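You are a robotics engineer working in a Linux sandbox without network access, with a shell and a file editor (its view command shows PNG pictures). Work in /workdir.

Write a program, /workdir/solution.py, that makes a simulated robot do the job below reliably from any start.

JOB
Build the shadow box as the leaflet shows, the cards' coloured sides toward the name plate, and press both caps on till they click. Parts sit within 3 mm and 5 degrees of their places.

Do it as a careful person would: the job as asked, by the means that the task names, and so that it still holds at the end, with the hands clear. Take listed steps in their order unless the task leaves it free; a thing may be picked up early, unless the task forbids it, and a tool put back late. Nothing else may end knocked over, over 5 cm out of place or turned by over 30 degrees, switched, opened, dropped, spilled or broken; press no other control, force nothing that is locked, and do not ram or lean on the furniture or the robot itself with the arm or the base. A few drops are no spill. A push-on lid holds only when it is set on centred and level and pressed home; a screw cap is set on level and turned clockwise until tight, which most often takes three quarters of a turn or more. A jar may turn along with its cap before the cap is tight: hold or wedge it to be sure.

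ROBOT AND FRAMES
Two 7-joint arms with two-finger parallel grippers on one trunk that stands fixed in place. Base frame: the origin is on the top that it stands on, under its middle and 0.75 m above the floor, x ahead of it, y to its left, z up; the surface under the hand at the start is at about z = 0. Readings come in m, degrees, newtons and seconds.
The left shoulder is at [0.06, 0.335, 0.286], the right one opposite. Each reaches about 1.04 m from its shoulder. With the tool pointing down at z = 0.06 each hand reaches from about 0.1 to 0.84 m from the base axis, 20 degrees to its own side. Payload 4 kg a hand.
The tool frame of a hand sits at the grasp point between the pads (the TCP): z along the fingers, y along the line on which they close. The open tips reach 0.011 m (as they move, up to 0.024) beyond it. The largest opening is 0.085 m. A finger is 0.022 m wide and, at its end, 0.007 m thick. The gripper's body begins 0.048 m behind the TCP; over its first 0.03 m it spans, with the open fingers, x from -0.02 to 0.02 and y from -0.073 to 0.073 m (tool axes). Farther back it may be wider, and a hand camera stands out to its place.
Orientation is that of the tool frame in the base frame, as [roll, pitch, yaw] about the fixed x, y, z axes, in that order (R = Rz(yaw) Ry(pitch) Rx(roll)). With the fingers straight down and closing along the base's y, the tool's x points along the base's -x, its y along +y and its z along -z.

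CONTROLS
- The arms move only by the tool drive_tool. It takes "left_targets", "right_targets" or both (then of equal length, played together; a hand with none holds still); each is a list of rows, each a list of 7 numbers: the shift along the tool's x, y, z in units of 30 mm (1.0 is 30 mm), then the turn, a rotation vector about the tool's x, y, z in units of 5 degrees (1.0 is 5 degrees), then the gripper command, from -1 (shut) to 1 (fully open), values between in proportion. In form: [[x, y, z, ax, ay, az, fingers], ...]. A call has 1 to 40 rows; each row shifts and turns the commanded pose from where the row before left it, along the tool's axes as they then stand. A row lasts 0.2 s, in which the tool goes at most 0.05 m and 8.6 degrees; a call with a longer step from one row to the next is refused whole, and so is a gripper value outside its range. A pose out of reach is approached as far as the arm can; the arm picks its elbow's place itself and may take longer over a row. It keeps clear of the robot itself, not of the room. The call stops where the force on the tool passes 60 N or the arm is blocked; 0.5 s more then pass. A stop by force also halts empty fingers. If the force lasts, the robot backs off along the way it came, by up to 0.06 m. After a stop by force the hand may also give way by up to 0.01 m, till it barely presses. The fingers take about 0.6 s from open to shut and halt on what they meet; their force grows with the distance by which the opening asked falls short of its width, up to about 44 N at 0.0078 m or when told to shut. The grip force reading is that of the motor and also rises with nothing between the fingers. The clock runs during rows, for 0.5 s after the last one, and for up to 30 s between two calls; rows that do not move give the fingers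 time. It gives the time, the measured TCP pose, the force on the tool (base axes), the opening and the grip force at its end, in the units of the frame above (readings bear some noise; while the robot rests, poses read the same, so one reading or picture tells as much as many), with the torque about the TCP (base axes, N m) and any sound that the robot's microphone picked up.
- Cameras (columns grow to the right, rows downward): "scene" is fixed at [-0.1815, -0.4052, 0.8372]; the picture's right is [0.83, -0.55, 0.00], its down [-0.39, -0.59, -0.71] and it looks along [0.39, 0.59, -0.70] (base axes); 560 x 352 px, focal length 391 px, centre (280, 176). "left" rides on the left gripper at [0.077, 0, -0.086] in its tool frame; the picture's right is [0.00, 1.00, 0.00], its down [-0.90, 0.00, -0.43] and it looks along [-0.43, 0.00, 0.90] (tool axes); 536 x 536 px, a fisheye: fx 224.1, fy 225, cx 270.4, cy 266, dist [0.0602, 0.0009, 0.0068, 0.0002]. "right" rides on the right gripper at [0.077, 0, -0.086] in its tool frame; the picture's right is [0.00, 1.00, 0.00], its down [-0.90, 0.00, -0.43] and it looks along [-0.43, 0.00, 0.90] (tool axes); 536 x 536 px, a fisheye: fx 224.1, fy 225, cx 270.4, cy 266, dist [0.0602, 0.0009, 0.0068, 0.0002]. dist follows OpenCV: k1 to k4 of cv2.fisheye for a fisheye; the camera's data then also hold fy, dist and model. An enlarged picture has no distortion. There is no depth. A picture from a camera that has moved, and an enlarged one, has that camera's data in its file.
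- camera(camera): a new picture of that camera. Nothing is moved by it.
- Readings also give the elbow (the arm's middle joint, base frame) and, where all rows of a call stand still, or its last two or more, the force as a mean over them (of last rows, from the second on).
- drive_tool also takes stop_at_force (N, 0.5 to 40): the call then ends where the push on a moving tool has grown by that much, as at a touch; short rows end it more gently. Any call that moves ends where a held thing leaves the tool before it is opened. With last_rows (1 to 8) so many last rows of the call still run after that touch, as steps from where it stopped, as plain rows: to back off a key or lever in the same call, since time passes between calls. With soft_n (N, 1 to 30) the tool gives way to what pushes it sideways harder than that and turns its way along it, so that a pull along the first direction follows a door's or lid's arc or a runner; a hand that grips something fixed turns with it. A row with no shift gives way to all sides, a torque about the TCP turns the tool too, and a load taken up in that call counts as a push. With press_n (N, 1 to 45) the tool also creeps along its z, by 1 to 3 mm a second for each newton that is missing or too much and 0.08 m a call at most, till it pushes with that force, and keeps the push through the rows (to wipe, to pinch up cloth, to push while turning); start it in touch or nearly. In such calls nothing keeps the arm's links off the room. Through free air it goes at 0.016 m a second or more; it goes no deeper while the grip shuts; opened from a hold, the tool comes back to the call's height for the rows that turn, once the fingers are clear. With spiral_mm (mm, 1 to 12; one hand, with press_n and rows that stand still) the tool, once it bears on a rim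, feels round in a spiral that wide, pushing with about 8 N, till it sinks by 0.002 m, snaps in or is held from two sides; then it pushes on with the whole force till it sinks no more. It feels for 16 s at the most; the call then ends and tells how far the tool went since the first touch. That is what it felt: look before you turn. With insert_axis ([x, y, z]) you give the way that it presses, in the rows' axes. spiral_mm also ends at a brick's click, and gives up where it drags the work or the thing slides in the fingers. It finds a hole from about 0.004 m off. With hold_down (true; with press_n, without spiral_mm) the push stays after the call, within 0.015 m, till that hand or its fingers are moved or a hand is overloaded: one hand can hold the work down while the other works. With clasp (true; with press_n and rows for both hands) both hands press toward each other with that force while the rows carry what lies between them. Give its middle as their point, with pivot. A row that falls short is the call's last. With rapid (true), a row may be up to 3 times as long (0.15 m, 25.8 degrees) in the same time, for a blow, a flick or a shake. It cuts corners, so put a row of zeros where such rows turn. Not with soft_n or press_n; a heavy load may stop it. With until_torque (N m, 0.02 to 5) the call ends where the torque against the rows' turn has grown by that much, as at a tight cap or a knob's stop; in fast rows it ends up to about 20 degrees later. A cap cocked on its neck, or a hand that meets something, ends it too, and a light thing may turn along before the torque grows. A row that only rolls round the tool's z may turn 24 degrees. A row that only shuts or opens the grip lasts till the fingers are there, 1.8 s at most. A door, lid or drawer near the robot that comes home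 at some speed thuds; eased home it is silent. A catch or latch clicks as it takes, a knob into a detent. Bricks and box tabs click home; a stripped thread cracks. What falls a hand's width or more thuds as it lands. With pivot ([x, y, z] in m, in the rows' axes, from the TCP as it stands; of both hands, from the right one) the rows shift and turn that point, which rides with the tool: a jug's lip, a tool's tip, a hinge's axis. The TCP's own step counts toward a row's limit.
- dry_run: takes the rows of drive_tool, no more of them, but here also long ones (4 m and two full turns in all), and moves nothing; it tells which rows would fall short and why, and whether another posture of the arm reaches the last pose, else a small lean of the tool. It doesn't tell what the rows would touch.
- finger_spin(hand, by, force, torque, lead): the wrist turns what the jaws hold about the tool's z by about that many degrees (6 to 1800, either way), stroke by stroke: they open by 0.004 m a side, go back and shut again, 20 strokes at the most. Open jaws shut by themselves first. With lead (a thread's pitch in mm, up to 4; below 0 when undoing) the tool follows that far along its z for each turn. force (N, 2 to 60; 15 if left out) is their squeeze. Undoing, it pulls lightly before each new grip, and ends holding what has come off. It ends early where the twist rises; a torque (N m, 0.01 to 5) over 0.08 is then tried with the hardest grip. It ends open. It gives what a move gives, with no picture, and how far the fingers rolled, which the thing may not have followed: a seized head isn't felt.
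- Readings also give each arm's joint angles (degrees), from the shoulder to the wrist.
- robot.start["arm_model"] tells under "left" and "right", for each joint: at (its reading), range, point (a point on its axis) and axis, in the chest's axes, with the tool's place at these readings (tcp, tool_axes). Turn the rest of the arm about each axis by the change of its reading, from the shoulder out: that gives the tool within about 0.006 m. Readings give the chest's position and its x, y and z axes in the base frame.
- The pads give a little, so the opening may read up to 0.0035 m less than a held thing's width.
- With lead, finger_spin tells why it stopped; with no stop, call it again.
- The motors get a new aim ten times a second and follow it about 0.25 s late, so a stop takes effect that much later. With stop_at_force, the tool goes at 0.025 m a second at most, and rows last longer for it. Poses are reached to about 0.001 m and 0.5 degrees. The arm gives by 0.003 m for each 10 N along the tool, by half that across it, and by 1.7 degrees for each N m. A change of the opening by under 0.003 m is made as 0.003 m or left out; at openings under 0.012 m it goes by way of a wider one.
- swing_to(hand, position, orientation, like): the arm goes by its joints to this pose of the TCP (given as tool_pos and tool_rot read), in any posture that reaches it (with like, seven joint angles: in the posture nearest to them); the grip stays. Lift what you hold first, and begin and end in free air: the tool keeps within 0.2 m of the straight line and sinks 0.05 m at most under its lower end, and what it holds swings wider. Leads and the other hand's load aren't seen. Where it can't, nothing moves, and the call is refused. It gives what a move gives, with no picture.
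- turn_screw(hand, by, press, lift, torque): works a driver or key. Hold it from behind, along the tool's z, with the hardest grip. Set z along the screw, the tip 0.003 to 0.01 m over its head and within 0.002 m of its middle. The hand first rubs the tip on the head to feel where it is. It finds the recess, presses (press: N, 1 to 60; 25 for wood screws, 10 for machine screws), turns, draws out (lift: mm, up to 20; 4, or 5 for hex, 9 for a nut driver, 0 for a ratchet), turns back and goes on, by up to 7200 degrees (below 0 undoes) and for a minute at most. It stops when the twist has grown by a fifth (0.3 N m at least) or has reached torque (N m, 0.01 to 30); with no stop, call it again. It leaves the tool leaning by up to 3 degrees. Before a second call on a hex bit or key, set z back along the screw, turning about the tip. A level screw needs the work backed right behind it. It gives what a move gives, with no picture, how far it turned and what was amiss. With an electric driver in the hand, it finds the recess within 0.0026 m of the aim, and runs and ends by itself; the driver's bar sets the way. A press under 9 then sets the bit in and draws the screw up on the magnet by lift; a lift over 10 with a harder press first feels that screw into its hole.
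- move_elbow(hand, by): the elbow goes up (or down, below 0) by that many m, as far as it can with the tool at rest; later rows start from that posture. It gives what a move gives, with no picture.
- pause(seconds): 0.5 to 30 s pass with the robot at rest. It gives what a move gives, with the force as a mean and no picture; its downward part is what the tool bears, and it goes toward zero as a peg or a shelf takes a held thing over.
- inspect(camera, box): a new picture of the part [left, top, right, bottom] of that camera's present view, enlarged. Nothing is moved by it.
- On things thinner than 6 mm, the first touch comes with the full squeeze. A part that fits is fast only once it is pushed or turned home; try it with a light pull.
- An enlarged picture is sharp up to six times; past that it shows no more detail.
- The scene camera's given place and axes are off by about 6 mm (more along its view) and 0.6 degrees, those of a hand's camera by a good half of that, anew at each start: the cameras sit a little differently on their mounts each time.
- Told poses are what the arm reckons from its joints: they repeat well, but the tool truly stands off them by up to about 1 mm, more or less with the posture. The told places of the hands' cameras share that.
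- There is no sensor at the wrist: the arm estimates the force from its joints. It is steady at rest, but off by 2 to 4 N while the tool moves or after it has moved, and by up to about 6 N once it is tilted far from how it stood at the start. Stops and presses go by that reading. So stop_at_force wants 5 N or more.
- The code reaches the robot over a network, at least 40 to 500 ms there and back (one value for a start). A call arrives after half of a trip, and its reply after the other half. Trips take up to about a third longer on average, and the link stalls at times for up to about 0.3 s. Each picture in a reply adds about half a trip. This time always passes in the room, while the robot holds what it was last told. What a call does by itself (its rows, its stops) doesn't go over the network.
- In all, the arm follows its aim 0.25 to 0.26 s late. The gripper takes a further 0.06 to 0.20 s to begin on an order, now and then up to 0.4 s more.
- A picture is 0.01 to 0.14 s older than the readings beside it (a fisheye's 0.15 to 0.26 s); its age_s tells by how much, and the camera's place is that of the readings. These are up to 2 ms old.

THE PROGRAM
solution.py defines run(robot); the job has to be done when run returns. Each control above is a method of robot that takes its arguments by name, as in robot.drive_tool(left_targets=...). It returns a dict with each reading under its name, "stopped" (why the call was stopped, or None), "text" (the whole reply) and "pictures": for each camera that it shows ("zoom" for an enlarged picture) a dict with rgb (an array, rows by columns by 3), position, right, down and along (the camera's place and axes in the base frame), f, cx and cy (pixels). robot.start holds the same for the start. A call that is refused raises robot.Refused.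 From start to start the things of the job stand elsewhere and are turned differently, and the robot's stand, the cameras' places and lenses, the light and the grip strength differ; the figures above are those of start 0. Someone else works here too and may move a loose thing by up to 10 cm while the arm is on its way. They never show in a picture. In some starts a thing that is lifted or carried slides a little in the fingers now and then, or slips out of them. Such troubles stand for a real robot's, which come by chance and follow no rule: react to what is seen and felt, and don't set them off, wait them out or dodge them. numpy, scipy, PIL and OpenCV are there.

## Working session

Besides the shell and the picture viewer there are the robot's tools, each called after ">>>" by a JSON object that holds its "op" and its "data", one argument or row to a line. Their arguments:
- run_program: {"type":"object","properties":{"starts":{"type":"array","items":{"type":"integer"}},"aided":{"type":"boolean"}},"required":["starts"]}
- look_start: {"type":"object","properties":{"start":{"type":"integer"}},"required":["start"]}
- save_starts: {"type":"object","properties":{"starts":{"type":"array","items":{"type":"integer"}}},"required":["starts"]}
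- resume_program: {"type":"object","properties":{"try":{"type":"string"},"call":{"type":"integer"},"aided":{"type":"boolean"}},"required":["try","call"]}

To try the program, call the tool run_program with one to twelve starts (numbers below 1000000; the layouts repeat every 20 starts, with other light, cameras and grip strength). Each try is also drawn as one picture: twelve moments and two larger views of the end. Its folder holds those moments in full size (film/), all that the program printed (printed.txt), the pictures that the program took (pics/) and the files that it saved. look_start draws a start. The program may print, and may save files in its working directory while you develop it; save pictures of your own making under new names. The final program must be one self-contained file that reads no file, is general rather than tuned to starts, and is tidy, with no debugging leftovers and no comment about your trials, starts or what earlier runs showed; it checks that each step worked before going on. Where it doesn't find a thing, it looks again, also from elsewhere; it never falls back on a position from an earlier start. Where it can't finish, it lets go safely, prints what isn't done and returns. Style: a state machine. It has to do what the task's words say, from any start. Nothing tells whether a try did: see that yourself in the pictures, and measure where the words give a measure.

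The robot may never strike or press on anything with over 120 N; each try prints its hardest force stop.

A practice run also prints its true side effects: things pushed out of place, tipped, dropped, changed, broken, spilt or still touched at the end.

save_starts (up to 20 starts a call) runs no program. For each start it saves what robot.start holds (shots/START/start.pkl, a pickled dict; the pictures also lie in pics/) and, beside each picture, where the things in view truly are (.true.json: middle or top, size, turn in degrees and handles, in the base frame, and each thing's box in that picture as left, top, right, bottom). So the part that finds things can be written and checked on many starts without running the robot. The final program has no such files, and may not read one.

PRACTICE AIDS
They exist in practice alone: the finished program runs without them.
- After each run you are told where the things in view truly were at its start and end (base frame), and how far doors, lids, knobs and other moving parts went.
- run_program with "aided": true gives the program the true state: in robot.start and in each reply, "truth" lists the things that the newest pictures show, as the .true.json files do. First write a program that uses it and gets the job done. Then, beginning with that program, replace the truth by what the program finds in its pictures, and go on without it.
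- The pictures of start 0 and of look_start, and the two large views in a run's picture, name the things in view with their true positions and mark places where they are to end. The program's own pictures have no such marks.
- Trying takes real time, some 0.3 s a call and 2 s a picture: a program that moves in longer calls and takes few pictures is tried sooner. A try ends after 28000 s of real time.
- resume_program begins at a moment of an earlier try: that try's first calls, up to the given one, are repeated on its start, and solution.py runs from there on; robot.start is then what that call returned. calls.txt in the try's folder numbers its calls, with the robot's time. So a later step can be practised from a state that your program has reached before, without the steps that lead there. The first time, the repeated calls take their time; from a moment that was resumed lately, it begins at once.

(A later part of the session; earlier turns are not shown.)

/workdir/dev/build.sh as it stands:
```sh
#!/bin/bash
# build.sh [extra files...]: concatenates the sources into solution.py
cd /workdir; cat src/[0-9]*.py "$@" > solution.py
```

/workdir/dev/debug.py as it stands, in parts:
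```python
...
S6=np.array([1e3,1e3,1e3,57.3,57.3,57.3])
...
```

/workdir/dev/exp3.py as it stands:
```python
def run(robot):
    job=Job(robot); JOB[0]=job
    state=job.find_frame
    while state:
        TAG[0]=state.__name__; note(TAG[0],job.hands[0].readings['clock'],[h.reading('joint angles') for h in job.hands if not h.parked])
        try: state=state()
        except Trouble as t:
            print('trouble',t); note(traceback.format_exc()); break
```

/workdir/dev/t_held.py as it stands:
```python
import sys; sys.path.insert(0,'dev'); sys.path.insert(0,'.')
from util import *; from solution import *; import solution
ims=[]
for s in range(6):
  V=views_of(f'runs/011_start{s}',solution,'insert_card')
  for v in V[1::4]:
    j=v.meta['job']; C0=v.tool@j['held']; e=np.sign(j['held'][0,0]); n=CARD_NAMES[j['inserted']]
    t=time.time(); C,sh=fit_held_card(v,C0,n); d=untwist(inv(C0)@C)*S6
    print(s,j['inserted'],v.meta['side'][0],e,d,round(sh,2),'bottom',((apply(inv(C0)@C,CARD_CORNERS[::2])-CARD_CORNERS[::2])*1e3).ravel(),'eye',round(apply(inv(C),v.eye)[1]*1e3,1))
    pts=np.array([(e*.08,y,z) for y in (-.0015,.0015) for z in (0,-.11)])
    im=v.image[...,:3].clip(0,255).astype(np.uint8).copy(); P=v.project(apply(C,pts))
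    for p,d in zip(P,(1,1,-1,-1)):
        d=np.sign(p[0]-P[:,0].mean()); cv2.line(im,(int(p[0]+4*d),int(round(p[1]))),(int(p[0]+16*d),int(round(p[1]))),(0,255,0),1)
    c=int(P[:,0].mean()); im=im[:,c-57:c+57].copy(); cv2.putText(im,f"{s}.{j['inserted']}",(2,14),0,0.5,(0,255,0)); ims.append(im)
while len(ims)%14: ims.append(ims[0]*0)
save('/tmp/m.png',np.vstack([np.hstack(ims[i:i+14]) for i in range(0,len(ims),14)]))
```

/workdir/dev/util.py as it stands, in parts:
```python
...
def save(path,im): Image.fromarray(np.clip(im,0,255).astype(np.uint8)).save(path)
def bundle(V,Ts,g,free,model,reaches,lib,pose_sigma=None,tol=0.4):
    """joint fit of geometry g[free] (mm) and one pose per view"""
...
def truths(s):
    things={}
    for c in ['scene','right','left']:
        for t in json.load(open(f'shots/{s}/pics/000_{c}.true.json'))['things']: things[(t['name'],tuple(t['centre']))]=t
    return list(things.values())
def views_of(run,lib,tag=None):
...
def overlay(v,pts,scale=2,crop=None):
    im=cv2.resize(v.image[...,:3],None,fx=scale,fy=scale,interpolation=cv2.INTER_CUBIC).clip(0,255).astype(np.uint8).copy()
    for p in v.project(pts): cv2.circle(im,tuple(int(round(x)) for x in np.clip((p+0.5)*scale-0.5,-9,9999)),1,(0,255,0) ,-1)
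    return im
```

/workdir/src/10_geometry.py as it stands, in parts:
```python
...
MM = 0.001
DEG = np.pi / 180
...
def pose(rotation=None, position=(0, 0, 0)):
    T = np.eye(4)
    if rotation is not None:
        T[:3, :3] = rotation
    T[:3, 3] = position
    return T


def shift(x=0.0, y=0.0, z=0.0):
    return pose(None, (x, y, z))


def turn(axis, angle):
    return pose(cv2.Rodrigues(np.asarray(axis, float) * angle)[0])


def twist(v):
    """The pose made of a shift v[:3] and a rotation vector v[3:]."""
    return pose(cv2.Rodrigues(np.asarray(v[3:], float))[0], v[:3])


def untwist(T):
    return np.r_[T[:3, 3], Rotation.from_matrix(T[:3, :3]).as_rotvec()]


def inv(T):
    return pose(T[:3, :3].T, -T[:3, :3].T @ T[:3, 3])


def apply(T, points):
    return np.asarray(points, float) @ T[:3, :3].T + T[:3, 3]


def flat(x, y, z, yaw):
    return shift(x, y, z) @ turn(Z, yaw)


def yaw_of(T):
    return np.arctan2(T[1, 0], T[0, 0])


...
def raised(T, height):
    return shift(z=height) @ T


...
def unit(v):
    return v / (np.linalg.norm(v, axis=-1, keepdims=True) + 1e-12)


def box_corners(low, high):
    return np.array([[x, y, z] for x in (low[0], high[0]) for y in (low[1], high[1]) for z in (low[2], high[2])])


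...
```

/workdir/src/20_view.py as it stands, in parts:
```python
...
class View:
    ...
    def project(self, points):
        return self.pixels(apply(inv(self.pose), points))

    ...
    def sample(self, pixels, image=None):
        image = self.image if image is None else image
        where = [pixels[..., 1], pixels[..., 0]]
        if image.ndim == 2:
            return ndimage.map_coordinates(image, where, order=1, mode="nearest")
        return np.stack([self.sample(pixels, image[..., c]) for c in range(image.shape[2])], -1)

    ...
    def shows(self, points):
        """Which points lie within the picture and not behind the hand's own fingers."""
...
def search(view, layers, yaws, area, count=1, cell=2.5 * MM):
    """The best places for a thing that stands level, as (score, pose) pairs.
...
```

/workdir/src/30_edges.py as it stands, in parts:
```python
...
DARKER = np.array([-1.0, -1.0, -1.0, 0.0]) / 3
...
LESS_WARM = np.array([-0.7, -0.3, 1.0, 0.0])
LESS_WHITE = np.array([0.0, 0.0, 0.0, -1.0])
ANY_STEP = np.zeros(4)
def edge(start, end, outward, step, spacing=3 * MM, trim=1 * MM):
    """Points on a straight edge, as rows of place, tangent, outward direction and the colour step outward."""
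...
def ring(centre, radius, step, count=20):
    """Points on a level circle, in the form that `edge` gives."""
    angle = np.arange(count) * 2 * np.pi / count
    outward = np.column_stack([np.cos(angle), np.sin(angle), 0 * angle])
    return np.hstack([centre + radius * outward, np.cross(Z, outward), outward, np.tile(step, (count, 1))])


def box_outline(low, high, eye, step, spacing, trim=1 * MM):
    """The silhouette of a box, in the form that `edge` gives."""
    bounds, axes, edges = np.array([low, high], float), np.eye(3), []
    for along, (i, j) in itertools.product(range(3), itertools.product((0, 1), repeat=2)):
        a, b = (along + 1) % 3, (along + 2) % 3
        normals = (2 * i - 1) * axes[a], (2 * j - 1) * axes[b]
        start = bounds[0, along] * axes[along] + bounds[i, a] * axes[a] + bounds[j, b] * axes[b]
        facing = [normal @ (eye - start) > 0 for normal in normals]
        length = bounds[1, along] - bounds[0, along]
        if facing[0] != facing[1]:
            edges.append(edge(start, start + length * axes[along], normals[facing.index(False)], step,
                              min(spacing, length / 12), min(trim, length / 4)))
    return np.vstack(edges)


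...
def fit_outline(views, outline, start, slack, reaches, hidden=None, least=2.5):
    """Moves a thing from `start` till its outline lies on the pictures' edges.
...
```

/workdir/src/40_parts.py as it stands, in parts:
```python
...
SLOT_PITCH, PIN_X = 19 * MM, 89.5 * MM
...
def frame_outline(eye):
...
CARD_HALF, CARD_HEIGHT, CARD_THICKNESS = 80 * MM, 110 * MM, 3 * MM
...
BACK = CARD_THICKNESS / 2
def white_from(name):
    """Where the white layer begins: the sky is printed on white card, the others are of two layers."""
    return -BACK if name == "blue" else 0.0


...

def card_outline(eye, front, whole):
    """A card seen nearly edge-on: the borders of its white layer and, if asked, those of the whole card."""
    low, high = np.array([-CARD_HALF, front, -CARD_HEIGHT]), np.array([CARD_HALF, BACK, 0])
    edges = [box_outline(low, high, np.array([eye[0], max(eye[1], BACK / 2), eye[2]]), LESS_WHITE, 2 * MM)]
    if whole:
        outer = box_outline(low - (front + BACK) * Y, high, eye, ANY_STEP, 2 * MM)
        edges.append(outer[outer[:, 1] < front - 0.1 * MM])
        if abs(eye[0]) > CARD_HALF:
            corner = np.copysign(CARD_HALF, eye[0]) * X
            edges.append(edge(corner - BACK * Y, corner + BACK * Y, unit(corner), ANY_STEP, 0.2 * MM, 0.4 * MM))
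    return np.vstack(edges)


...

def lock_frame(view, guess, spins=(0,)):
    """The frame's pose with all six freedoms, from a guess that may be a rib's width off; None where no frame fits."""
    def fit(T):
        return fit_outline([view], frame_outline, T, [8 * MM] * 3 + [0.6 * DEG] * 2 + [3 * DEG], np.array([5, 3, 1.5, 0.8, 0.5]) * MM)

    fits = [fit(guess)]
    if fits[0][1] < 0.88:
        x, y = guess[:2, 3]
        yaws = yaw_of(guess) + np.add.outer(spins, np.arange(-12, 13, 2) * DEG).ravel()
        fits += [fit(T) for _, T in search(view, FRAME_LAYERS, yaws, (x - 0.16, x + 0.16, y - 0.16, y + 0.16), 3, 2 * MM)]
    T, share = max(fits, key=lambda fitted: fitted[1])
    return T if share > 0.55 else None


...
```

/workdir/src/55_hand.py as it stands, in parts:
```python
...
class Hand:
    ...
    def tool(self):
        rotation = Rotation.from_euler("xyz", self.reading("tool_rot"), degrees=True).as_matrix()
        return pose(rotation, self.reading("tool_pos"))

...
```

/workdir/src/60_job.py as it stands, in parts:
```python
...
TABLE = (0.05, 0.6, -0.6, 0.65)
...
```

```bash
cd /workdir && python3 - <<'EOF'
p='src/40_parts.py'; s=open(p).read()
a=s.index('def card_outline'); b=s.index('def lock_frame')
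s=s[:a]+'''def card_outline(eye, front):
    """A card seen nearly edge-on from beyond one end: its silhouette, the line between its layers and its top corner."""
    half, corner = BACK + 0.05 * MM, np.copysign(CARD_HALF, eye[0]) * X
    edges = [box_outline((-CARD_HALF, -half, -CARD_HEIGHT), (CARD_HALF, half, 0), eye, ANY_STEP, 2 * MM)]
    edges[0][edges[0][:, 1] > 0, 9:] = DARKER
    if front == 0:
        edges.append(edge(corner, -corner, -Y, LESS_WHITE, 2 * MM))
    if abs(eye[0]) > CARD_HALF:
        edges.append(edge(corner - BACK * Y, corner + BACK * Y, unit(corner), ANY_STEP, 0.2 * MM, 0.4 * MM))
        if front == 0:
            edges.append(edge(corner, corner - CARD_HEIGHT * Z, -Y, LESS_WHITE, 3 * MM))
    return np.vstack(edges)


def pinched(held):
    """The pose in the tool's axes that a card takes when the fingers shut on it."""
    normal = np.sign(held[1, 1]) * Y
    along = unit(held[:3, 0] * [1, 0, 1])
    return pose(np.column_stack([along, normal, np.cross(along, normal)]), held[:3, 3] * [1, 0, 1])


def fit_held_card(view, guess, name):
    """The pose of a card in the fingers, seen edge-on over the frame's dark floor, and the share of its outline that fits."""
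    eye = apply(inv(guess), view.eye)
    end = np.sign(eye[0])
    # Follow the card outward from the fingers to where it ends in the picture.
    slides, ys = np.arange(-70, 40, 0.2) * MM, np.arange(-6, 6.1, 0.25) * MM
    ys = ys + (ys * eye[1] < 0) * ys * abs(eye[1]) / (5 * MM)
    xs, ys = np.meshgrid(end * (CARD_HALF + slides), ys, indexing="ij")
    points = apply(guess, np.dstack([xs, ys, np.full(xs.shape, -CARD_HEIGHT)]))
    white = ndimage.uniform_filter1d(view.sample(view.project(points), view.image[..., 3]), 3, axis=1) + 5
    contrast = np.log(white[:, 6:-6].max(1) / np.minimum(white[:, 0], white[:, -1]))
    slide = slides[np.argmax(np.cumsum(np.minimum(contrast - 0.25, 0.05) * view.shows(points[:, 24])))]
    # It may have slid along its top edge or swung about the fingertips.
    tips = apply(inv(guess) @ view.tool, (0, 0, 0.017))
    corner = np.array([end * CARD_HALF, 0, -CARD_HEIGHT])
    across = np.cross(Y, corner + end * slide * X - eye)
    swings = [shift(*tips) @ turn(Y, angle) @ shift(*-tips) for angle in np.arange(-25, 25, 0.1) * DEG]
    swing = min(swings, key=lambda S: abs((apply(S, corner) - eye) @ across))
    fits = [fit_outline([view], lambda e: card_outline(e, white_from(name)), guess @ slip @ shift(y=side),
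                        [4 * MM, MM, 2 * MM, 0.4 * DEG, 3 * DEG, 0.4 * DEG], np.array([0.9, 0.7, 0.7, 0.5, 0.3]) * MM)
            for slip in (swing, shift(x=end * slide)) for side in (0, -0.8 * MM, 0.8 * MM)]
    return max(fits, key=lambda fit: fit[1])


'''+s[b:]
open(p,'w').write(s)
p='dev/t_held.py'; s=open(p).read()
s=s.replace("C0=v.tool@j['held']","C0=v.tool@pinched(j['held'])")
open(p,'w').write(s)
EOF
dev/build.sh dev/debug.py dev/exp3.py; time python3 dev/t_held.py
```

```text
0 0 l -1.0 [ 0.37  0.   -0.85 -0.04  2.9   0.01] 0.6 bottom [-5.1  -0.09  3.35 -5.3  -0.07 -4.76] eye 3.3
0 1 l -1.0 [-0.04  0.15  0.72 -0.06 -0.4   0.18] 0.99 bottom [ 0.74 -0.21  0.16  0.73  0.3   1.29] eye 3.4
0 2 l -1.0 [ 0.36 -0.12 -1.35  0.06  0.12  0.01] 0.92 bottom [ 0.13 -0.02 -1.19  0.13  0.   -1.52] eye 3.6
0 3 l -1.0 [-0.07 -0.23 -7.87  0.08  9.7  -0.33] 0.61 bottom [-17.45   0.42   7.17 -19.74  -0.48 -19.78] eye 2.8
0 4 l -1.0 [ 0.32 -0.08 -1.33  0.01  0.06  0.06] 0.94 bottom [ 0.21 -0.13 -1.25  0.21  0.03 -1.41] eye 3.6
0 5 l -1.0 [-0.03 -0.32 -0.36  0.12 -0.5  -0.21] 0.86 bottom [ 0.94  0.22 -1.06  0.93 -0.39  0.34] eye 3.3
0 6 l -1.0 [ 0.49  0.12  0.45 -0.07 -0.41  0.18] 0.98 bottom [ 1.28 -0.26 -0.13  1.27  0.25  1.02] eye 3.4
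1 0 l 1.0 [-0.19  0.18  1.47 -0.03  0.61 -0.08] 1.0 bottom [-1.35  0.23  2.33 -1.36  0.01  0.63] eye -0.2
1 1 l 1.0 [ 0.13  0.28 -3.17 -0.03 -2.24 -0.12] 0.93 bottom [ 4.49  0.39 -6.22  4.37  0.05  0.04] eye -0.2
2 0 l -1.0 [-0.68 -0.04  1.29  0.04 -0.49  0.  ] 1.0 bottom [0.27 0.04 0.6  0.27 0.05 1.98] eye 1.1
2 1 r 1.0 [-1.67 -0.19 -2.04  0.12 -3.59 -0.03] 0.92 bottom [ 5.38  0.09 -6.84  5.06 -0.02  3.18] eye -3.4
3 0 l 1.0 [ 1.05 -0.17  1.47  0.07  0.48 -0.01] 1.0 bottom [ 0.13 -0.02  2.15  0.12 -0.04  0.81] eye 0.5
3 1 r 1.0 [-0.39  0.15 -1.91 -0.1  -2.38 -0.02] 0.64 bottom [ 4.25 -0.02 -5.14  4.11 -0.07  1.51] eye 1.5
3 2 l 1.0 [ 0.34 -0.19 -2.06  0.18 -0.97 -0.01] 0.78 bottom [ 2.22  0.18 -3.4   2.2   0.14 -0.68] eye 0.7
3 3 r 1.0 [-0.91  0.23 -3.69 -0.09 -6.54 -0.03] 0.5 bottom [ 12.14   0.08 -12.09  11.1    0.01   6.14] eye 1.5
3 4 l 1.0 [ 0.13 -0.19  0.22  0.08  0.48  0.03] 0.99 bottom [-0.8  -0.08  0.9  -0.8  -0.01 -0.45] eye 0.4
3 5 r 1.0 [-0.58  0.23 -1.54 -0.06 -2.1  -0.1 ] 0.69 bottom [ 3.51  0.25 -4.4   3.4  -0.04  1.47] eye 1.6
3 6 l 1.0 [ 0.12 -0.2   1.11  0.09  0.53  0.03] 1.0 bottom [-0.9  -0.07  1.85 -0.9   0.01  0.37] eye 0.5
4 0 l -1.0 [-0.09 -0.06  1.54  0.02 -0.95  0.05] 1.0 bottom [ 1.75 -0.1   0.22  1.73  0.04  2.88] eye -0.1
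4 1 l 1.0 [ 0.05  0.06  0.36 -0.01  0.5   0.04] 1.0 bottom [-0.9  -0.03  1.06 -0.91  0.1  -0.33] eye 0.1
4 2 l -1.0 [-0.02 -0.1   0.51  0.02 -0.42  0.03] 1.0 bottom [ 0.8  -0.1  -0.08  0.8  -0.03  1.11] eye -0.1
4 3 r -1.0 [ 0.13  0.17  0.4  -0.04 -0.48  0.12] 1.0 bottom [ 1.05 -0.08 -0.26  1.05  0.25  1.07] eye 1.1
4 4 l -1.0 [-0.13 -0.04  0.31 -0.   -0.43  0.05] 1.0 bottom [ 0.69 -0.12 -0.29  0.69  0.03  0.9 ] eye -0.1
4 5 r -1.0 [ 0.45  0.07 -0.22 -0.   -0.44  0.06] 0.98 bottom [ 1.31 -0.02 -0.84  1.31  0.16  0.4 ] eye 1.1
4 6 l -1.0 [-0.39 -0.05  0.63  0.02 -0.48  0.06] 0.97 bottom [ 0.54 -0.09 -0.03  0.53  0.06  1.31] eye -0.1
5 0 l -1.0 [-0.9  -0.41  0.3   0.1  -0.34 -0.24] 1.0 bottom [-0.25  0.12 -0.17 -0.25 -0.56  0.77] eye -1.9
5 1 r -1.0 [ 0.35 -0.   -2.41  0.09  1.06  0.09] 0.83 bottom [-1.67  0.03 -0.91 -1.7   0.3  -3.87] eye 1.0
real	0m8.214s
user	0m8.220s
sys	0m0.176s
```

```bash
cd /workdir && python3 - <<'EOF'
p='src/40_parts.py'; s=open(p).read()
a=s.index('def fit_held_card'); b=s.index('def lock_frame')
s=s[:a]+'''def fit_held_card(view, guess, name):
    """The pose of a card in the fingers, seen edge-on over the frame's dark floor, and the share of its outline that fits."""
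    eye = apply(inv(guess), view.eye)
    end = np.sign(eye[0])
    corner, tips = np.array([end * CARD_HALF, 0, -CARD_HEIGHT]), apply(inv(guess) @ view.tool, (0, 0, 0.017))
    slides = np.arange(-45, 40, 0.15) * MM
    points = apply(guess, corner + end * slides[:, None, None] * X + np.linspace(0, BACK, 7)[:, None] * Y)
    white = np.log(view.sample(view.project(points), view.image[..., 3]).mean(1) + 5)
    drop = -ndimage.gaussian_filter1d(white, 2, order=1) * view.shows(points[:, 0])
    drop *= drop == ndimage.maximum_filter1d(drop, 15)
    swings = [shift(*tips) @ turn(Y, angle) @ shift(*-tips) for angle in np.arange(-25, 25, 0.1) * DEG]
    fits = []
    # Where the card ends in the picture, it may have come by sliding along or by swinging about the fingertips.
    for slide in slides[np.argsort(-drop)[:3]]:
        across = np.cross(Y, corner + end * slide * X - eye)
        swing = min(swings, key=lambda S: abs((apply(S, corner) - eye) @ across))
        for slip, side in itertools.product((swing, shift(x=end * slide)), (-0.4 * MM, 0.4 * MM)):
            fits.append(fit_outline([view], lambda e: card_outline(e, white_from(name)), guess @ slip @ shift(y=side),
                                    [4 * MM, MM, 2 * MM, 0.4 * DEG, 3 * DEG, 0.4 * DEG], np.array([0.9, 0.7, 0.7, 0.5, 0.3]) * MM))
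    return max(fits, key=lambda fit: fit[1])


'''+s[b:]
s=s.replace("unit(corner), ANY_STEP, 0.2 * MM, 0.4 * MM","unit(corner), ANY_STEP, 0.1 * MM, 0.4 * MM")
open(p,'w').write(s)
p='src/30_edges.py'; s=open(p).read()
s=s.replace("length / 12","length / 40")
open(p,'w').write(s)
EOF
dev/build.sh dev/debug.py dev/exp3.py; time python3 dev/t_held.py
```

```text
0 0 l -1.0 [-0.07  0.09  0.7  -0.05 -0.43  0.18] 0.99 bottom [ 0.76 -0.25  0.1   0.76  0.25  1.3 ] eye 3.5
0 1 l -1.0 [-0.16  0.18  1.39 -0.07 -0.44  0.18] 0.99 bottom [ 0.69 -0.21  0.78  0.69  0.31  2.02] eye 3.4
0 2 l -1.0 [ 0.12  0.12  0.58 -0.02 -0.43  0.16] 0.99 bottom [ 0.95 -0.15 -0.02  0.94  0.3   1.18] eye 3.5
0 3 l -1.0 [ 0.78 -0.07  1.94  0.02 -1.5  -0.04] 0.92 bottom [ 3.68  0.03 -0.11  3.63 -0.08  4.07] eye 3.4
0 4 l -1.0 [ 0.17  0.13  0.07 -0.06 -0.35  0.19] 0.96 bottom [ 0.85 -0.26 -0.42  0.84  0.28  0.56] eye 3.5
0 5 l -1.0 [ 0.4  -0.21  0.92  0.08 -1.35 -0.11] 0.98 bottom [ 3.01  0.09 -0.92  2.96 -0.23  2.83] eye 3.4
0 6 l -1.0 [ 0.4   0.13  0.92 -0.07 -0.44  0.17] 0.98 bottom [ 1.25 -0.25  0.3   1.24  0.23  1.53] eye 3.4
1 0 l 1.0 [-0.19  0.15  1.47 -0.04  0.61 -0.06] 1.0 bottom [-1.36  0.17  2.34 -1.37  0.    0.62] eye -0.2
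1 1 l 1.0 [ 0.16  0.25 -1.57 -0.02 -1.29 -0.1 ] 1.0 bottom [ 2.66  0.34 -3.35  2.62  0.07  0.26] eye -0.2
2 0 l -1.0 [-0.67 -0.07  1.26  0.04 -0.5  -0.02] 1.0 bottom [ 0.29  0.04  0.57  0.28 -0.01  1.96] eye 1.1
2 1 r 1.0 [-1.52 -0.21 -1.2   0.13 -3.53 -0.04] 0.93 bottom [ 5.4   0.09 -5.92  5.1  -0.03  3.93] eye -3.3
3 0 l 1.0 [ 1.02 -0.24  1.36  0.07  0.48  0.05] 1.0 bottom [ 0.1  -0.18  2.04  0.1  -0.04  0.69] eye 0.4
3 1 r 1.0 [ 0.49  0.17  0.9  -0.11  0.39 -0.06] 0.98 bottom [-0.26  0.04  1.45 -0.26 -0.12  0.36] eye 1.5
3 2 l 1.0 [ 0.51 -0.26  0.91  0.08  0.48  0.06] 1.0 bottom [-0.41 -0.19  1.58 -0.41 -0.03  0.25] eye 0.4
3 3 r 1.0 [-0.26  0.28 -0.19 -0.08  0.31 -0.17] 1.0 bottom [-0.86  0.37  0.24 -0.86 -0.11 -0.63] eye 1.6
3 4 l 1.0 [ 0.13 -0.21  0.23  0.08  0.49  0.04] 0.99 bottom [-0.81 -0.13  0.91 -0.81 -0.01 -0.45] eye 0.4
3 5 r 1.0 [ 0.52  0.19  0.51 -0.1   0.4  -0.05] 0.97 bottom [-0.25  0.08  1.07 -0.25 -0.07 -0.04] eye 1.5
3 6 l 1.0 [ 0.12 -0.22  1.08  0.09  0.54  0.04] 1.0 bottom [-0.91 -0.12  1.84 -0.92  0.01  0.34] eye 0.4
4 0 l -1.0 [-0.08 -0.1   1.55  0.02 -0.96  0.03] 1.0 bottom [ 1.77 -0.1   0.23  1.74 -0.02  2.9 ] eye -0.1
4 1 l 1.0 [ 0.07  0.04  0.52 -0.01  0.51  0.06] 1.0 bottom [-0.9  -0.08  1.24 -0.91  0.1  -0.19] eye 0.1
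4 2 l -1.0 [-0.01 -0.12  0.5   0.02 -0.43  0.01] 1.0 bottom [ 0.81 -0.1  -0.1   0.81 -0.08  1.1 ] eye -0.1
4 3 r -1.0 [ 0.13  0.14  0.39 -0.04 -0.48  0.1 ] 1.0 bottom [ 1.06 -0.08 -0.28  1.06  0.19  1.07] eye 1.1
4 4 l -1.0 [-0.12 -0.06  0.3  -0.   -0.43  0.04] 1.0 bottom [ 0.7  -0.12 -0.3   0.7  -0.01  0.9 ] eye -0.1
4 5 r -1.0 [ 0.45  0.04 -0.23 -0.   -0.45  0.04] 0.97 bottom [ 1.32 -0.02 -0.85  1.31  0.09  0.4 ] eye 1.1
4 6 l -1.0 [-0.38 -0.03  0.64  0.02 -0.48  0.07] 0.95 bottom [ 0.55 -0.09 -0.03  0.54  0.11  1.32] eye -0.1
5 0 l -1.0 [-0.9  -0.42  0.29  0.1  -0.34 -0.25] 1.0 bottom [-0.24  0.13 -0.18 -0.24 -0.58  0.77] eye -1.8
5 1 r -1.0 [-0.48 -0.1   0.19  0.04 -0.4   0.01] 1.0 bottom [ 0.28 -0.04 -0.37  0.28 -0.02  0.75] eye 0.9
real	0m12.834s
user	0m12.837s
sys	0m0.187s
```

```bash
cd /workdir && for s in 5 0; do grep -B9 "drive.*stopped" runs/011_start$s/log.txt | cut -c1-150,230-420; done; python3 - <<'EOF'
import sys; sys.path.insert(0,'dev'); sys.path.insert(0,'.')
from util import *; from solution import *; import solution
ims=[]
for s,k in ((5,-2),(0,-2)):
    V=views_of(f'runs/011_start{s}',solution,'insert_card'); v=V[k]; F=V[-1].meta['job']['frame']
    e=frame_outline(apply(inv(F),v.eye)); P=apply(F,e[:,:3]); ims.append(cv2.resize(overlay(v,P[v.shows(P)],2),(800,800)))
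save('/tmp/m.png',np.hstack(ims))
EOF
```

```text
    drive right {'stop_at_force': 10} None F [-0.2  0.4  0. ] gap 0.0218 err [-0.36 -0.46  1.    0.2  -0.1   0.25] None
carry_card 183.2 [array([70.9, 40.2, -2. , 52.6,  1. , 87.5, 13.3])]
insert_card 186.6 [array([ 68.1,  -4.2,  11.9, 115.4,   1. ,  68.5, -66.3])]
   view 19 right
    fit_outline frame_outline [-0.21  0.1   0.    0.    0.   -0.08] 0.94
frame 0.9380530973451328 [-0.21  0.1   0.    0.    0.   -0.08] held [ -19.61    0.39    9.1    -0.22 -179.71    0.47]
   view 20 right
    drive right {'stop_at_force': 10} None F [ 3.2 -1.   6.3] gap 0.0031 err [ 1.82 -0.74 -2.7   0.3   0.1  -0.15] None
   view 21 right
    drive right {'stop_at_force': 10} stopped in row 1 (right hand): the force on the tool changed by as much as was asked; the commanded pose now lie err [  4.5   -2.84 -95.61   0.5    0.5   -0.15] None
    fit_outline <lambda> [ 0.    0.06  0.    0.    0.   -0.04] 1.0
prepick [ 0.    0.56  0.    0.    0.   -0.44] 1.0 [np.float64(5.0), np.float64(5.0), np.float64(2.6), np.float64(5.0), np.float64(5.0), np.float64(5.0
    drive left {'stop_at_force': 10} None F [-0.7  0.7  0.6] gap 0.022 err [-0.74 -0.35  0.1   0.1  -0.   -0.08] None
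carry_card 324.7 [array([-29.4,  -6.7,   0.1, 117.6,  -0.1,  69.4, -66.7])]
insert_card 331.0 [array([ 20.9,   2.7, -28.9, 109. ,   1.1,  68.6,  50.4])]
   view 44 left
    fit_outline frame_outline [-0.32  0.57  0.    0.    0.   -0.28] 0.98
frame 0.9829059829059829 [-0.32  0.57  0.    0.    0.   -0.28] held [ -19.03   -0.07   10.17    0.4  -179.81    0.31]
   view 45 left
    drive left {'stop_at_force': 10} stopped in row 1 (left hand): the force on the tool changed by as much as was asked; the commanded pose now lies rr [  0.07  -0.   -11.7    0.4    0.3   -0.03] None
```

View /tmp/m.png

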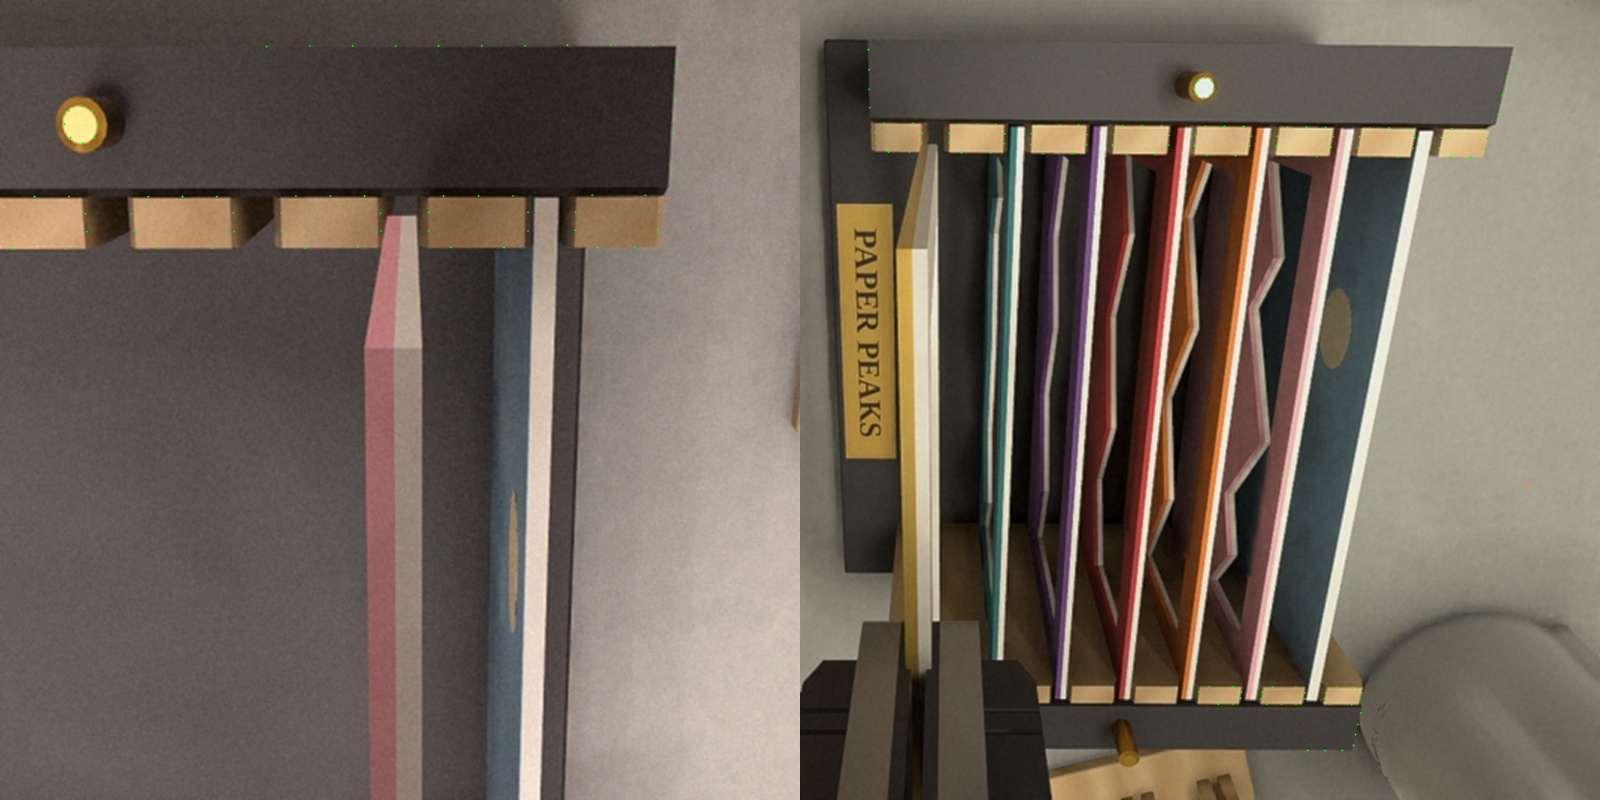

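```bash
cd /workdir
cat > src/45_parts.py <<'EOF'


# ------------------------------------------------------------------ the roof
# Its axes: x along the handle, the origin in the middle of the plate's underside.

ROOF_HALF, ROOF_THICKNESS, HOLE_RADIUS = np.array([98, 72]) * MM, 4 * MM, 4 * MM
HANDLE_HALF, HANDLE_TOP = np.array([30, 7]) * MM, 24 * MM
ROOF_REST = 16 * MM
ROOF_CORNERS = box_corners((*-ROOF_HALF, 0), (*ROOF_HALF, ROOF_THICKNESS))
ROOF_LAYERS = [(ROOF_REST + HANDLE_TOP, "wood", 0.5, [(-0.028, 0.028, -0.006, 0.006)]),
               (ROOF_REST, "pale", 0.5, [(-0.09, 0.09, 0.025, 0.065), (-0.09, 0.09, -0.065, -0.025),
                                         (-0.09, -0.05, -0.03, 0.03), (0.05, 0.09, -0.03, 0.03)]),
               (ROOF_REST + HANDLE_TOP, "wood", -0.3, [(-0.045, 0.045, 0.012, 0.02), (-0.045, 0.045, -0.02, -0.012),
                                                       (-0.045, -0.036, -0.02, 0.02), (0.036, 0.045, -0.02, 0.02)])]


def handle_outline(eye):
    return box_outline((*-HANDLE_HALF, ROOF_THICKNESS), (*HANDLE_HALF, HANDLE_TOP), eye, LESS_WARM, 2 * MM)


def roof_outline(eye):
    plate = box_outline((*-ROOF_HALF, 0), (*ROOF_HALF, ROOF_THICKNESS), eye, ANY_STEP, 4 * MM)
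    plate = plate[np.abs(plate[:, 5]) < 0.5]
    handle = handle_outline(eye)
    return np.vstack([plate, handle[::3]] + [ring(np.array([x, 0, ROOF_THICKNESS]), HOLE_RADIUS, ANY_STEP, 12) for x in (-PIN_X, PIN_X)])
EOF
dev/build.sh dev/debug.py dev/exp3.py
cat > dev/geo5.py <<'EOF'
import sys; sys.path.insert(0,'dev'); sys.path.insert(0,'.')
from util import *; from solution import *; import solution
ims=[];VV=[];TT=[]
for run,s in (('runs/009_start1',1),('runs/009_start9',9)):
    ov=views_of(run,solution,'over')[0]
    print([(round(sc,2),T[:2,3]*1e3,round(yaw_of(T)/DEG)) for sc,T in search(ov,ROOF_LAYERS,np.arange(0,180,4)*DEG,TABLE,3)],[(t['centre'],t['yaw']) for t in truths(s) if 'frosted' in t['name']])
    G=raised(search(ov,ROOF_LAYERS,np.arange(0,180,4)*DEG,TABLE,3)[0][1],ROOF_REST)
    for v in views_of(run,solution,'roof'):
        fits=[]
        for rx,ry in ((0,0),(8,0),(-8,0),(0,8),(0,-8)):
            S=G@shift(z=HANDLE_TOP)@twist([0,0,0,rx*DEG,ry*DEG,0])@shift(z=-HANDLE_TOP)
            fits.append(fit_outline([v],roof_outline,S,[10*MM]*3+[5*DEG]*3,np.array([10,7,4,2.5,1.5,1,.7])*MM,least=1.5))
        print([round(f[1],2) for f in fits]); T=max(fits,key=lambda f:f[1])[0]; print(untwist(inv(G)@T)*S6)
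        ims.append(cv2.resize(overlay(v,apply(T,roof_outline(apply(inv(T),v.eye))[:,:3]),2),(800,800))); VV.append(v); TT.append(T)
save('/tmp/m.png',np.vstack([np.hstack(ims[:2]),np.hstack(ims[2:])]))
EOF
python3 dev/geo5.py
```

```text
[(np.float64(0.83), array([ 255. , -407.5]), 0), (np.float64(0.74), array([ 410., -270.]), 92), (np.float64(0.73), array([ 245. , -397.5]), 156)] [([0.364, -0.404, 0.025], 91.0)]
[np.float64(0.23), np.float64(0.17), np.float64(0.2), np.float64(0.28), np.float64(0.18)]
[ 0.31  5.33 -1.6   1.21 15.35  1.33]
[np.float64(0.24), np.float64(0.21), np.float64(0.25), np.float64(0.2), np.float64(0.22)]
[10.14 -8.56  4.96 -7.7  -2.05  2.09]
[(np.float64(0.98), array([ 330. , -312.5]), 16), (np.float64(0.86), array([ 345., -310.]), 16), (np.float64(0.84), array([ 315. , -317.5]), 16)] [([0.335, -0.313, 0.027], 15.0)]
[np.float64(0.76), np.float64(0.76), np.float64(0.69), np.float64(0.53), np.float64(0.69)]
[ 2.91 -1.55  1.59 10.54 -1.62 -0.99]
[np.float64(0.69), np.float64(0.69), np.float64(0.4), np.float64(0.43), np.float64(0.69)]
[ 5.71  2.87  0.99 10.02 -1.4  -0.84]
```

View /tmp/m.png

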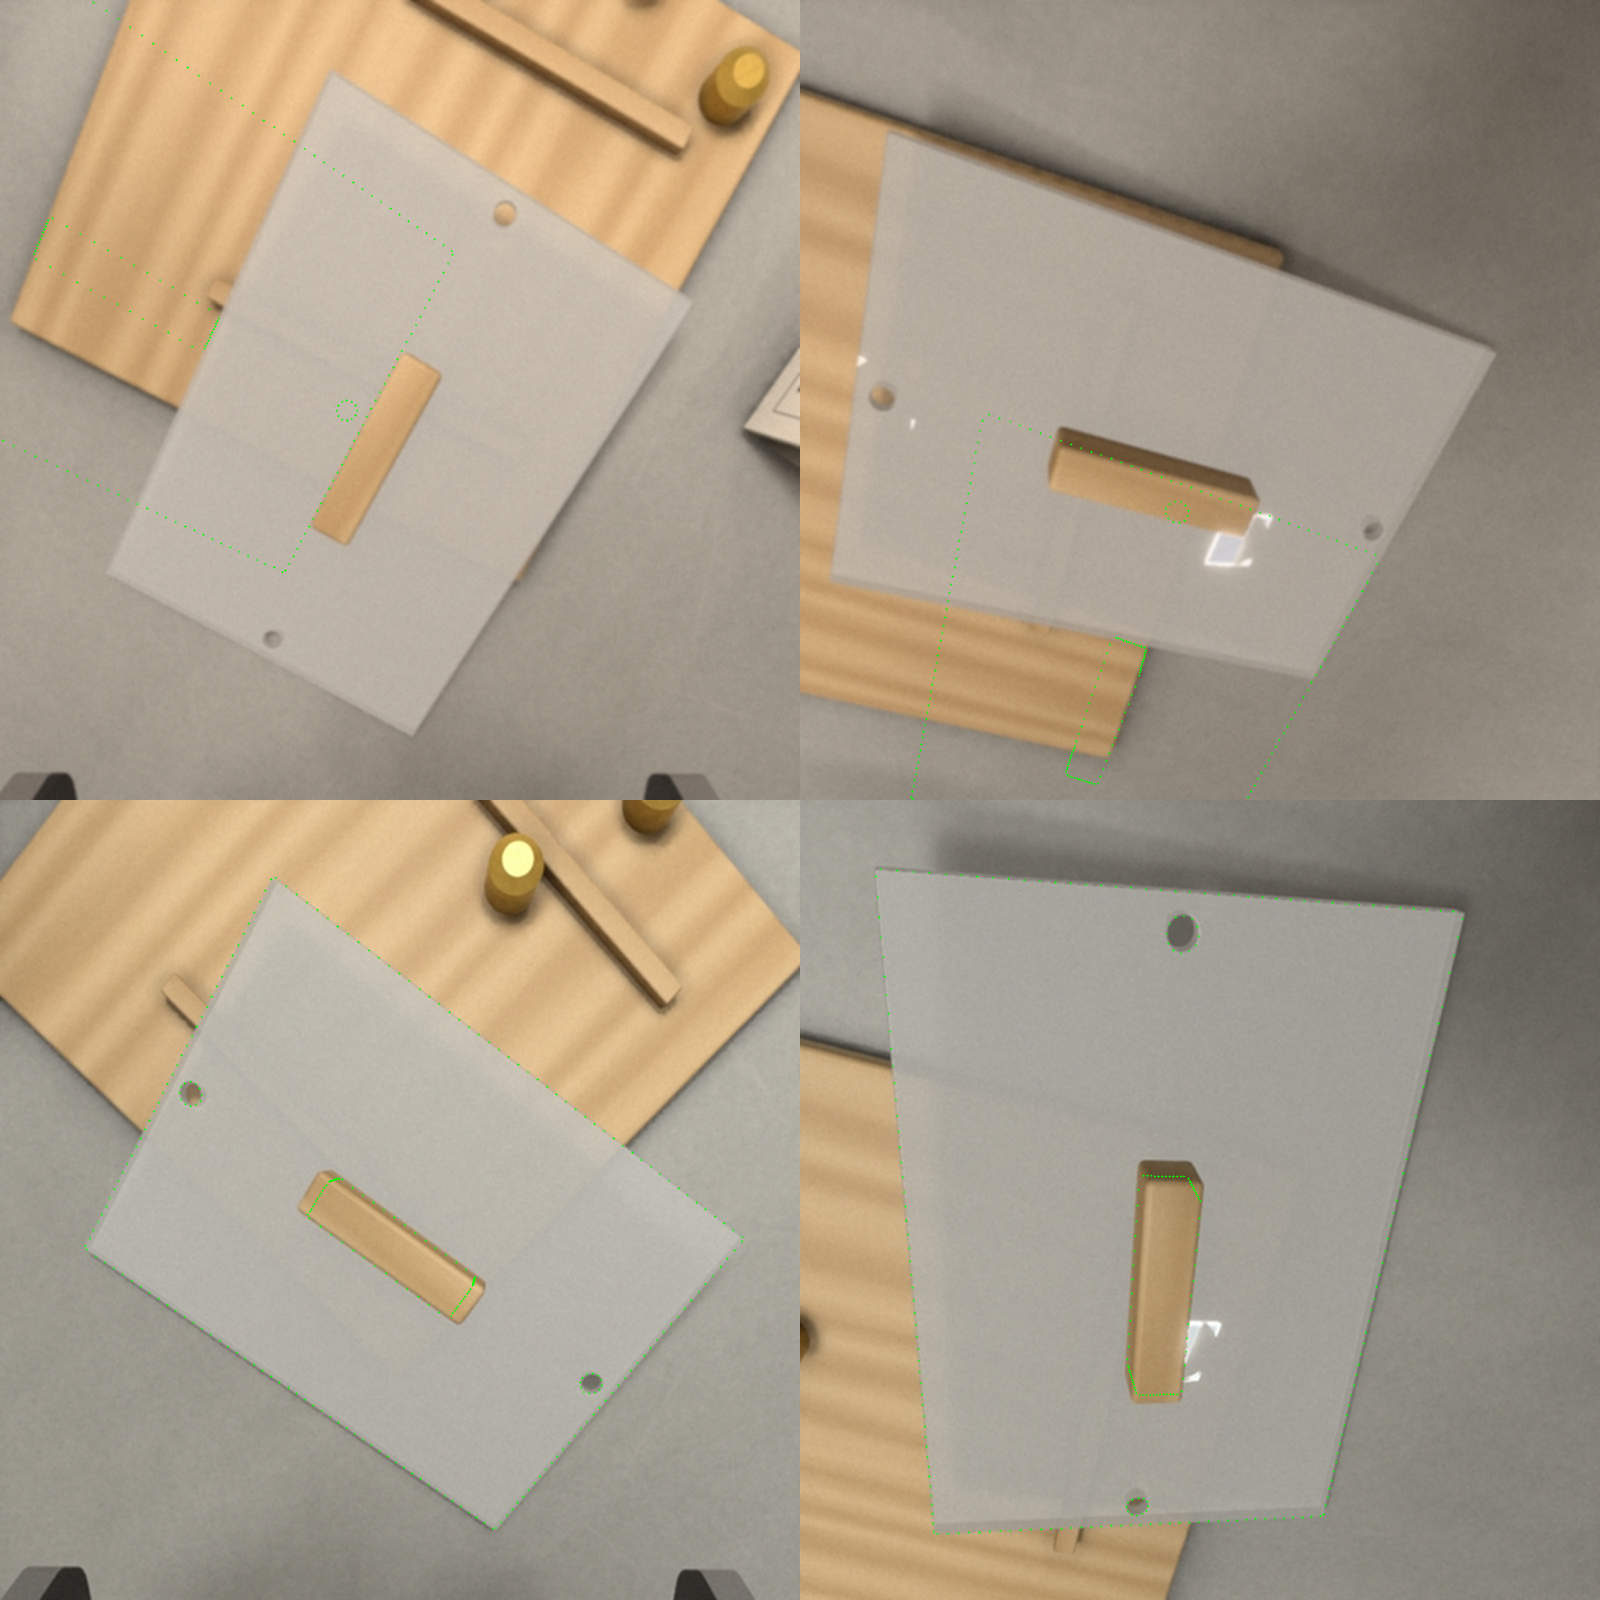

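```bash
cd /workdir && cat > dev/geo5.py <<'EOF'
import sys; sys.path.insert(0,'dev'); sys.path.insert(0,'.')
from util import *; from solution import *; import solution
VV=[];TT=[]
for run,s in (('runs/009_start1',1),('runs/009_start9',9)):
    t=[t for t in truths(s) if 'frosted' in t['name']][0]; G=flat(*t['centre'][:2],ROOF_REST,t['yaw']*DEG)
    for v in views_of(run,solution,'roof'):
        fits=[]
        for rx,ry in ((0,0),(8,0),(-8,0),(0,8),(0,-8)):
            S=G@shift(z=HANDLE_TOP)@twist([0,0,0,rx*DEG,ry*DEG,0])@shift(z=-HANDLE_TOP)
            fits.append(fit_outline([v],roof_outline,S,[10*MM]*3+[5*DEG]*3,np.array([10,7,4,2.5,1.5,1,.7])*MM,least=1.5))
        print([round(float(f[1]),2) for f in fits]); T=max(fits,key=lambda f:f[1])[0]; VV.append(v); TT.append(T)
def model(g,eye):
    g=g*MM
    def bo(lo,hi,lo0,hi0,step,sp):
        e=box_outline(lo0,hi0,eye,step,sp); e[:,:3]=lo+(e[:,:3]-lo0)/(np.array(hi0)-lo0)*(np.array(hi)-lo); return e
    p=bo(np.array([-g[0],-g[1],0]),(g[0],g[1],g[2]),np.array([-.098,-.072,0]),(.098,.072,.004),ANY_STEP,4*MM); p=p[np.abs(p[:,5])<.5]
    h=bo(np.array([-g[3]+g[8],-g[4]+g[9],g[2]]),(g[3]+g[8],g[4]+g[9],g[5]),np.array([-.033,-.007,.004]),(.033,.007,.024),LESS_WARM,3*MM)
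    return np.vstack([p,h[::2]]+[ring(np.array([x,g[10],g[2]]),g[6],ANY_STEP,16) for x in (-g[7],g[7])])
g=np.array([98,72,4,33,7,24,4,89.5,0,0,0.])
g,TT=bundle(VV,TT,g,np.array([1,2,3,4,5,6,7,8,9,10]),model,[2,1.5,1,.7,.7],solution)
# caps
def capmodel(g,eye):
    R,H,S,r=g[:4]*MM; out=[]
    prof=[(0,0),(R,0),(R,S),(r,H),(0,H)]
    ang=np.arange(36)*2*np.pi/36; o=np.c_[np.cos(ang),np.sin(ang),0*ang]
    p0=[(0,0),(.009,0),(.009,.0155),(.005,.02),(0,.02)]
    def facing(i):
        (r0,z0),(r1,z1)=p0[i],p0[i+1]; n=o*(z1-z0)+Z*(r0-r1); return np.sum(n*(eye-o*r0-Z*z0),1)>0
    for i in (1,2,3):
        e=ring(Z*prof[i][1],prof[i][0],ANY_STEP,36); out.append(e[facing(i-1)|facing(i)] if i>1 else e[facing(0)!=facing(1)])
    b=np.arctan2(eye[1],eye[0]); d=np.hypot(*eye[:2])
    if d>0.03:
      for s in (-1,1):
        a=b+s*np.arccos(.009/d); u=np.array([np.cos(a),np.sin(a),0]); e=edge(u*.009,u*.009+Z*.0155,u,ANY_STEP,1.5*MM); e[:,:2]*=R/.009; out.append(e)
    return np.vstack(out)
VV=[];TT=[]
for run,s in (('runs/009_start1',1),('runs/009_start9',9)):
    caps=[t for t in truths(s) if 'cap' in t['name']]
    for v in views_of(run,solution,'cap'):
        c=min(caps,key=lambda t:np.linalg.norm(v.project(np.array(t['centre']))-268))
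        G=flat(*c['centre'][:2],0.008,0); x,y=G[:2,3]
        sc,S=search(v,[(0.018,'gold',1,[(-.007,.007,-.007,.007)])],[0],(x-.03,x+.03,y-.03,y+.03),cell=MM)[0]
        T,sh=fit_outline([v],lambda e:capmodel(np.array([9,20,15.5,5.]),e),raised(S,.008),[5*MM]*3+[0,0,0],np.array([4,2.5,1.5,1,.7,.5])*MM)
        print(round(sc,2),round(sh,2),untwist(inv(G)@T)*S6); VV.append(v); TT.append(T)
g,TT=bundle(VV,TT,np.array([9,20,15.5,5.]),np.array([1,2,3]),capmodel,[1,.7,.5,.4],solution)
ims=[cv2.resize(overlay(v,apply(T,capmodel(g,apply(inv(T),v.eye))[:,:3]),2),(400,400),interpolation=cv2.INTER_AREA) for v,T in zip(VV,TT)]
save('/tmp/m.png',np.vstack([np.hstack(ims[:4]),np.hstack(ims[4:8])]))
EOF
python3 dev/geo5.py
```

```text
[0.69, 0.74, 0.69, 0.69, 0.7]
[0.75, 0.75, 0.75, 0.3, 0.75]
[0.69, 0.76, 0.69, 0.76, 0.69]
[0.69, 0.69, 0.3, 0.7, 0.62]
2 [98.0, 71.77, 7.0, 34.24, 7.38, 24.9, 3.79, 89.61, 0.28, 0.18, 0.12] 0.178
1.5 [98.0, 71.77, 7.38, 34.26, 7.38, 25.23, 3.78, 89.58, 0.27, 0.16, 0.11] 0.167
1 [98.0, 71.74, 7.63, 34.22, 7.39, 25.5, 3.77, 89.54, 0.26, 0.13, 0.09] 0.149
0.7 [98.0, 71.74, 7.68, 34.22, 7.39, 25.56, 3.77, 89.54, 0.25, 0.12, 0.09] 0.145
0.7 [98.0, 71.74, 7.77, 34.21, 7.39, 25.65, 3.77, 89.54, 0.24, 0.12, 0.08] 0.142
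0.97 0.15 [-1.51 -9.04 -0.76  0.    0.    0.  ]
0.94 0.16 [-3.02 -9.28 -0.2   0.    0.    0.  ]
0.9 0.2 [ 4.85 -2.01 -1.92  0.    0.    0.  ]
0.83 0.23 [ 4.12 -3.    1.    0.    0.    0.  ]
0.88 0.18 [ 1.16 -7.82  0.14  0.    0.    0.  ]
0.76 0.25 [ 1.27 -5.05 -1.73  0.    0.    0.  ]
0.92 0.19 [ 6.14 -1.15  0.43  0.    0.    0.  ]
0.96 0.22 [ 6.21  2.16 -1.35  0.    0.    0.  ]
1 [9.0, 20.31, 15.68, 4.94] 0.851
0.7 [9.0, 20.46, 15.75, 4.86] 0.495
0.5 [9.0, 20.34, 15.52, 4.83] 0.343
0.4 [9.0, 20.2, 15.3, 4.81] 0.309
```

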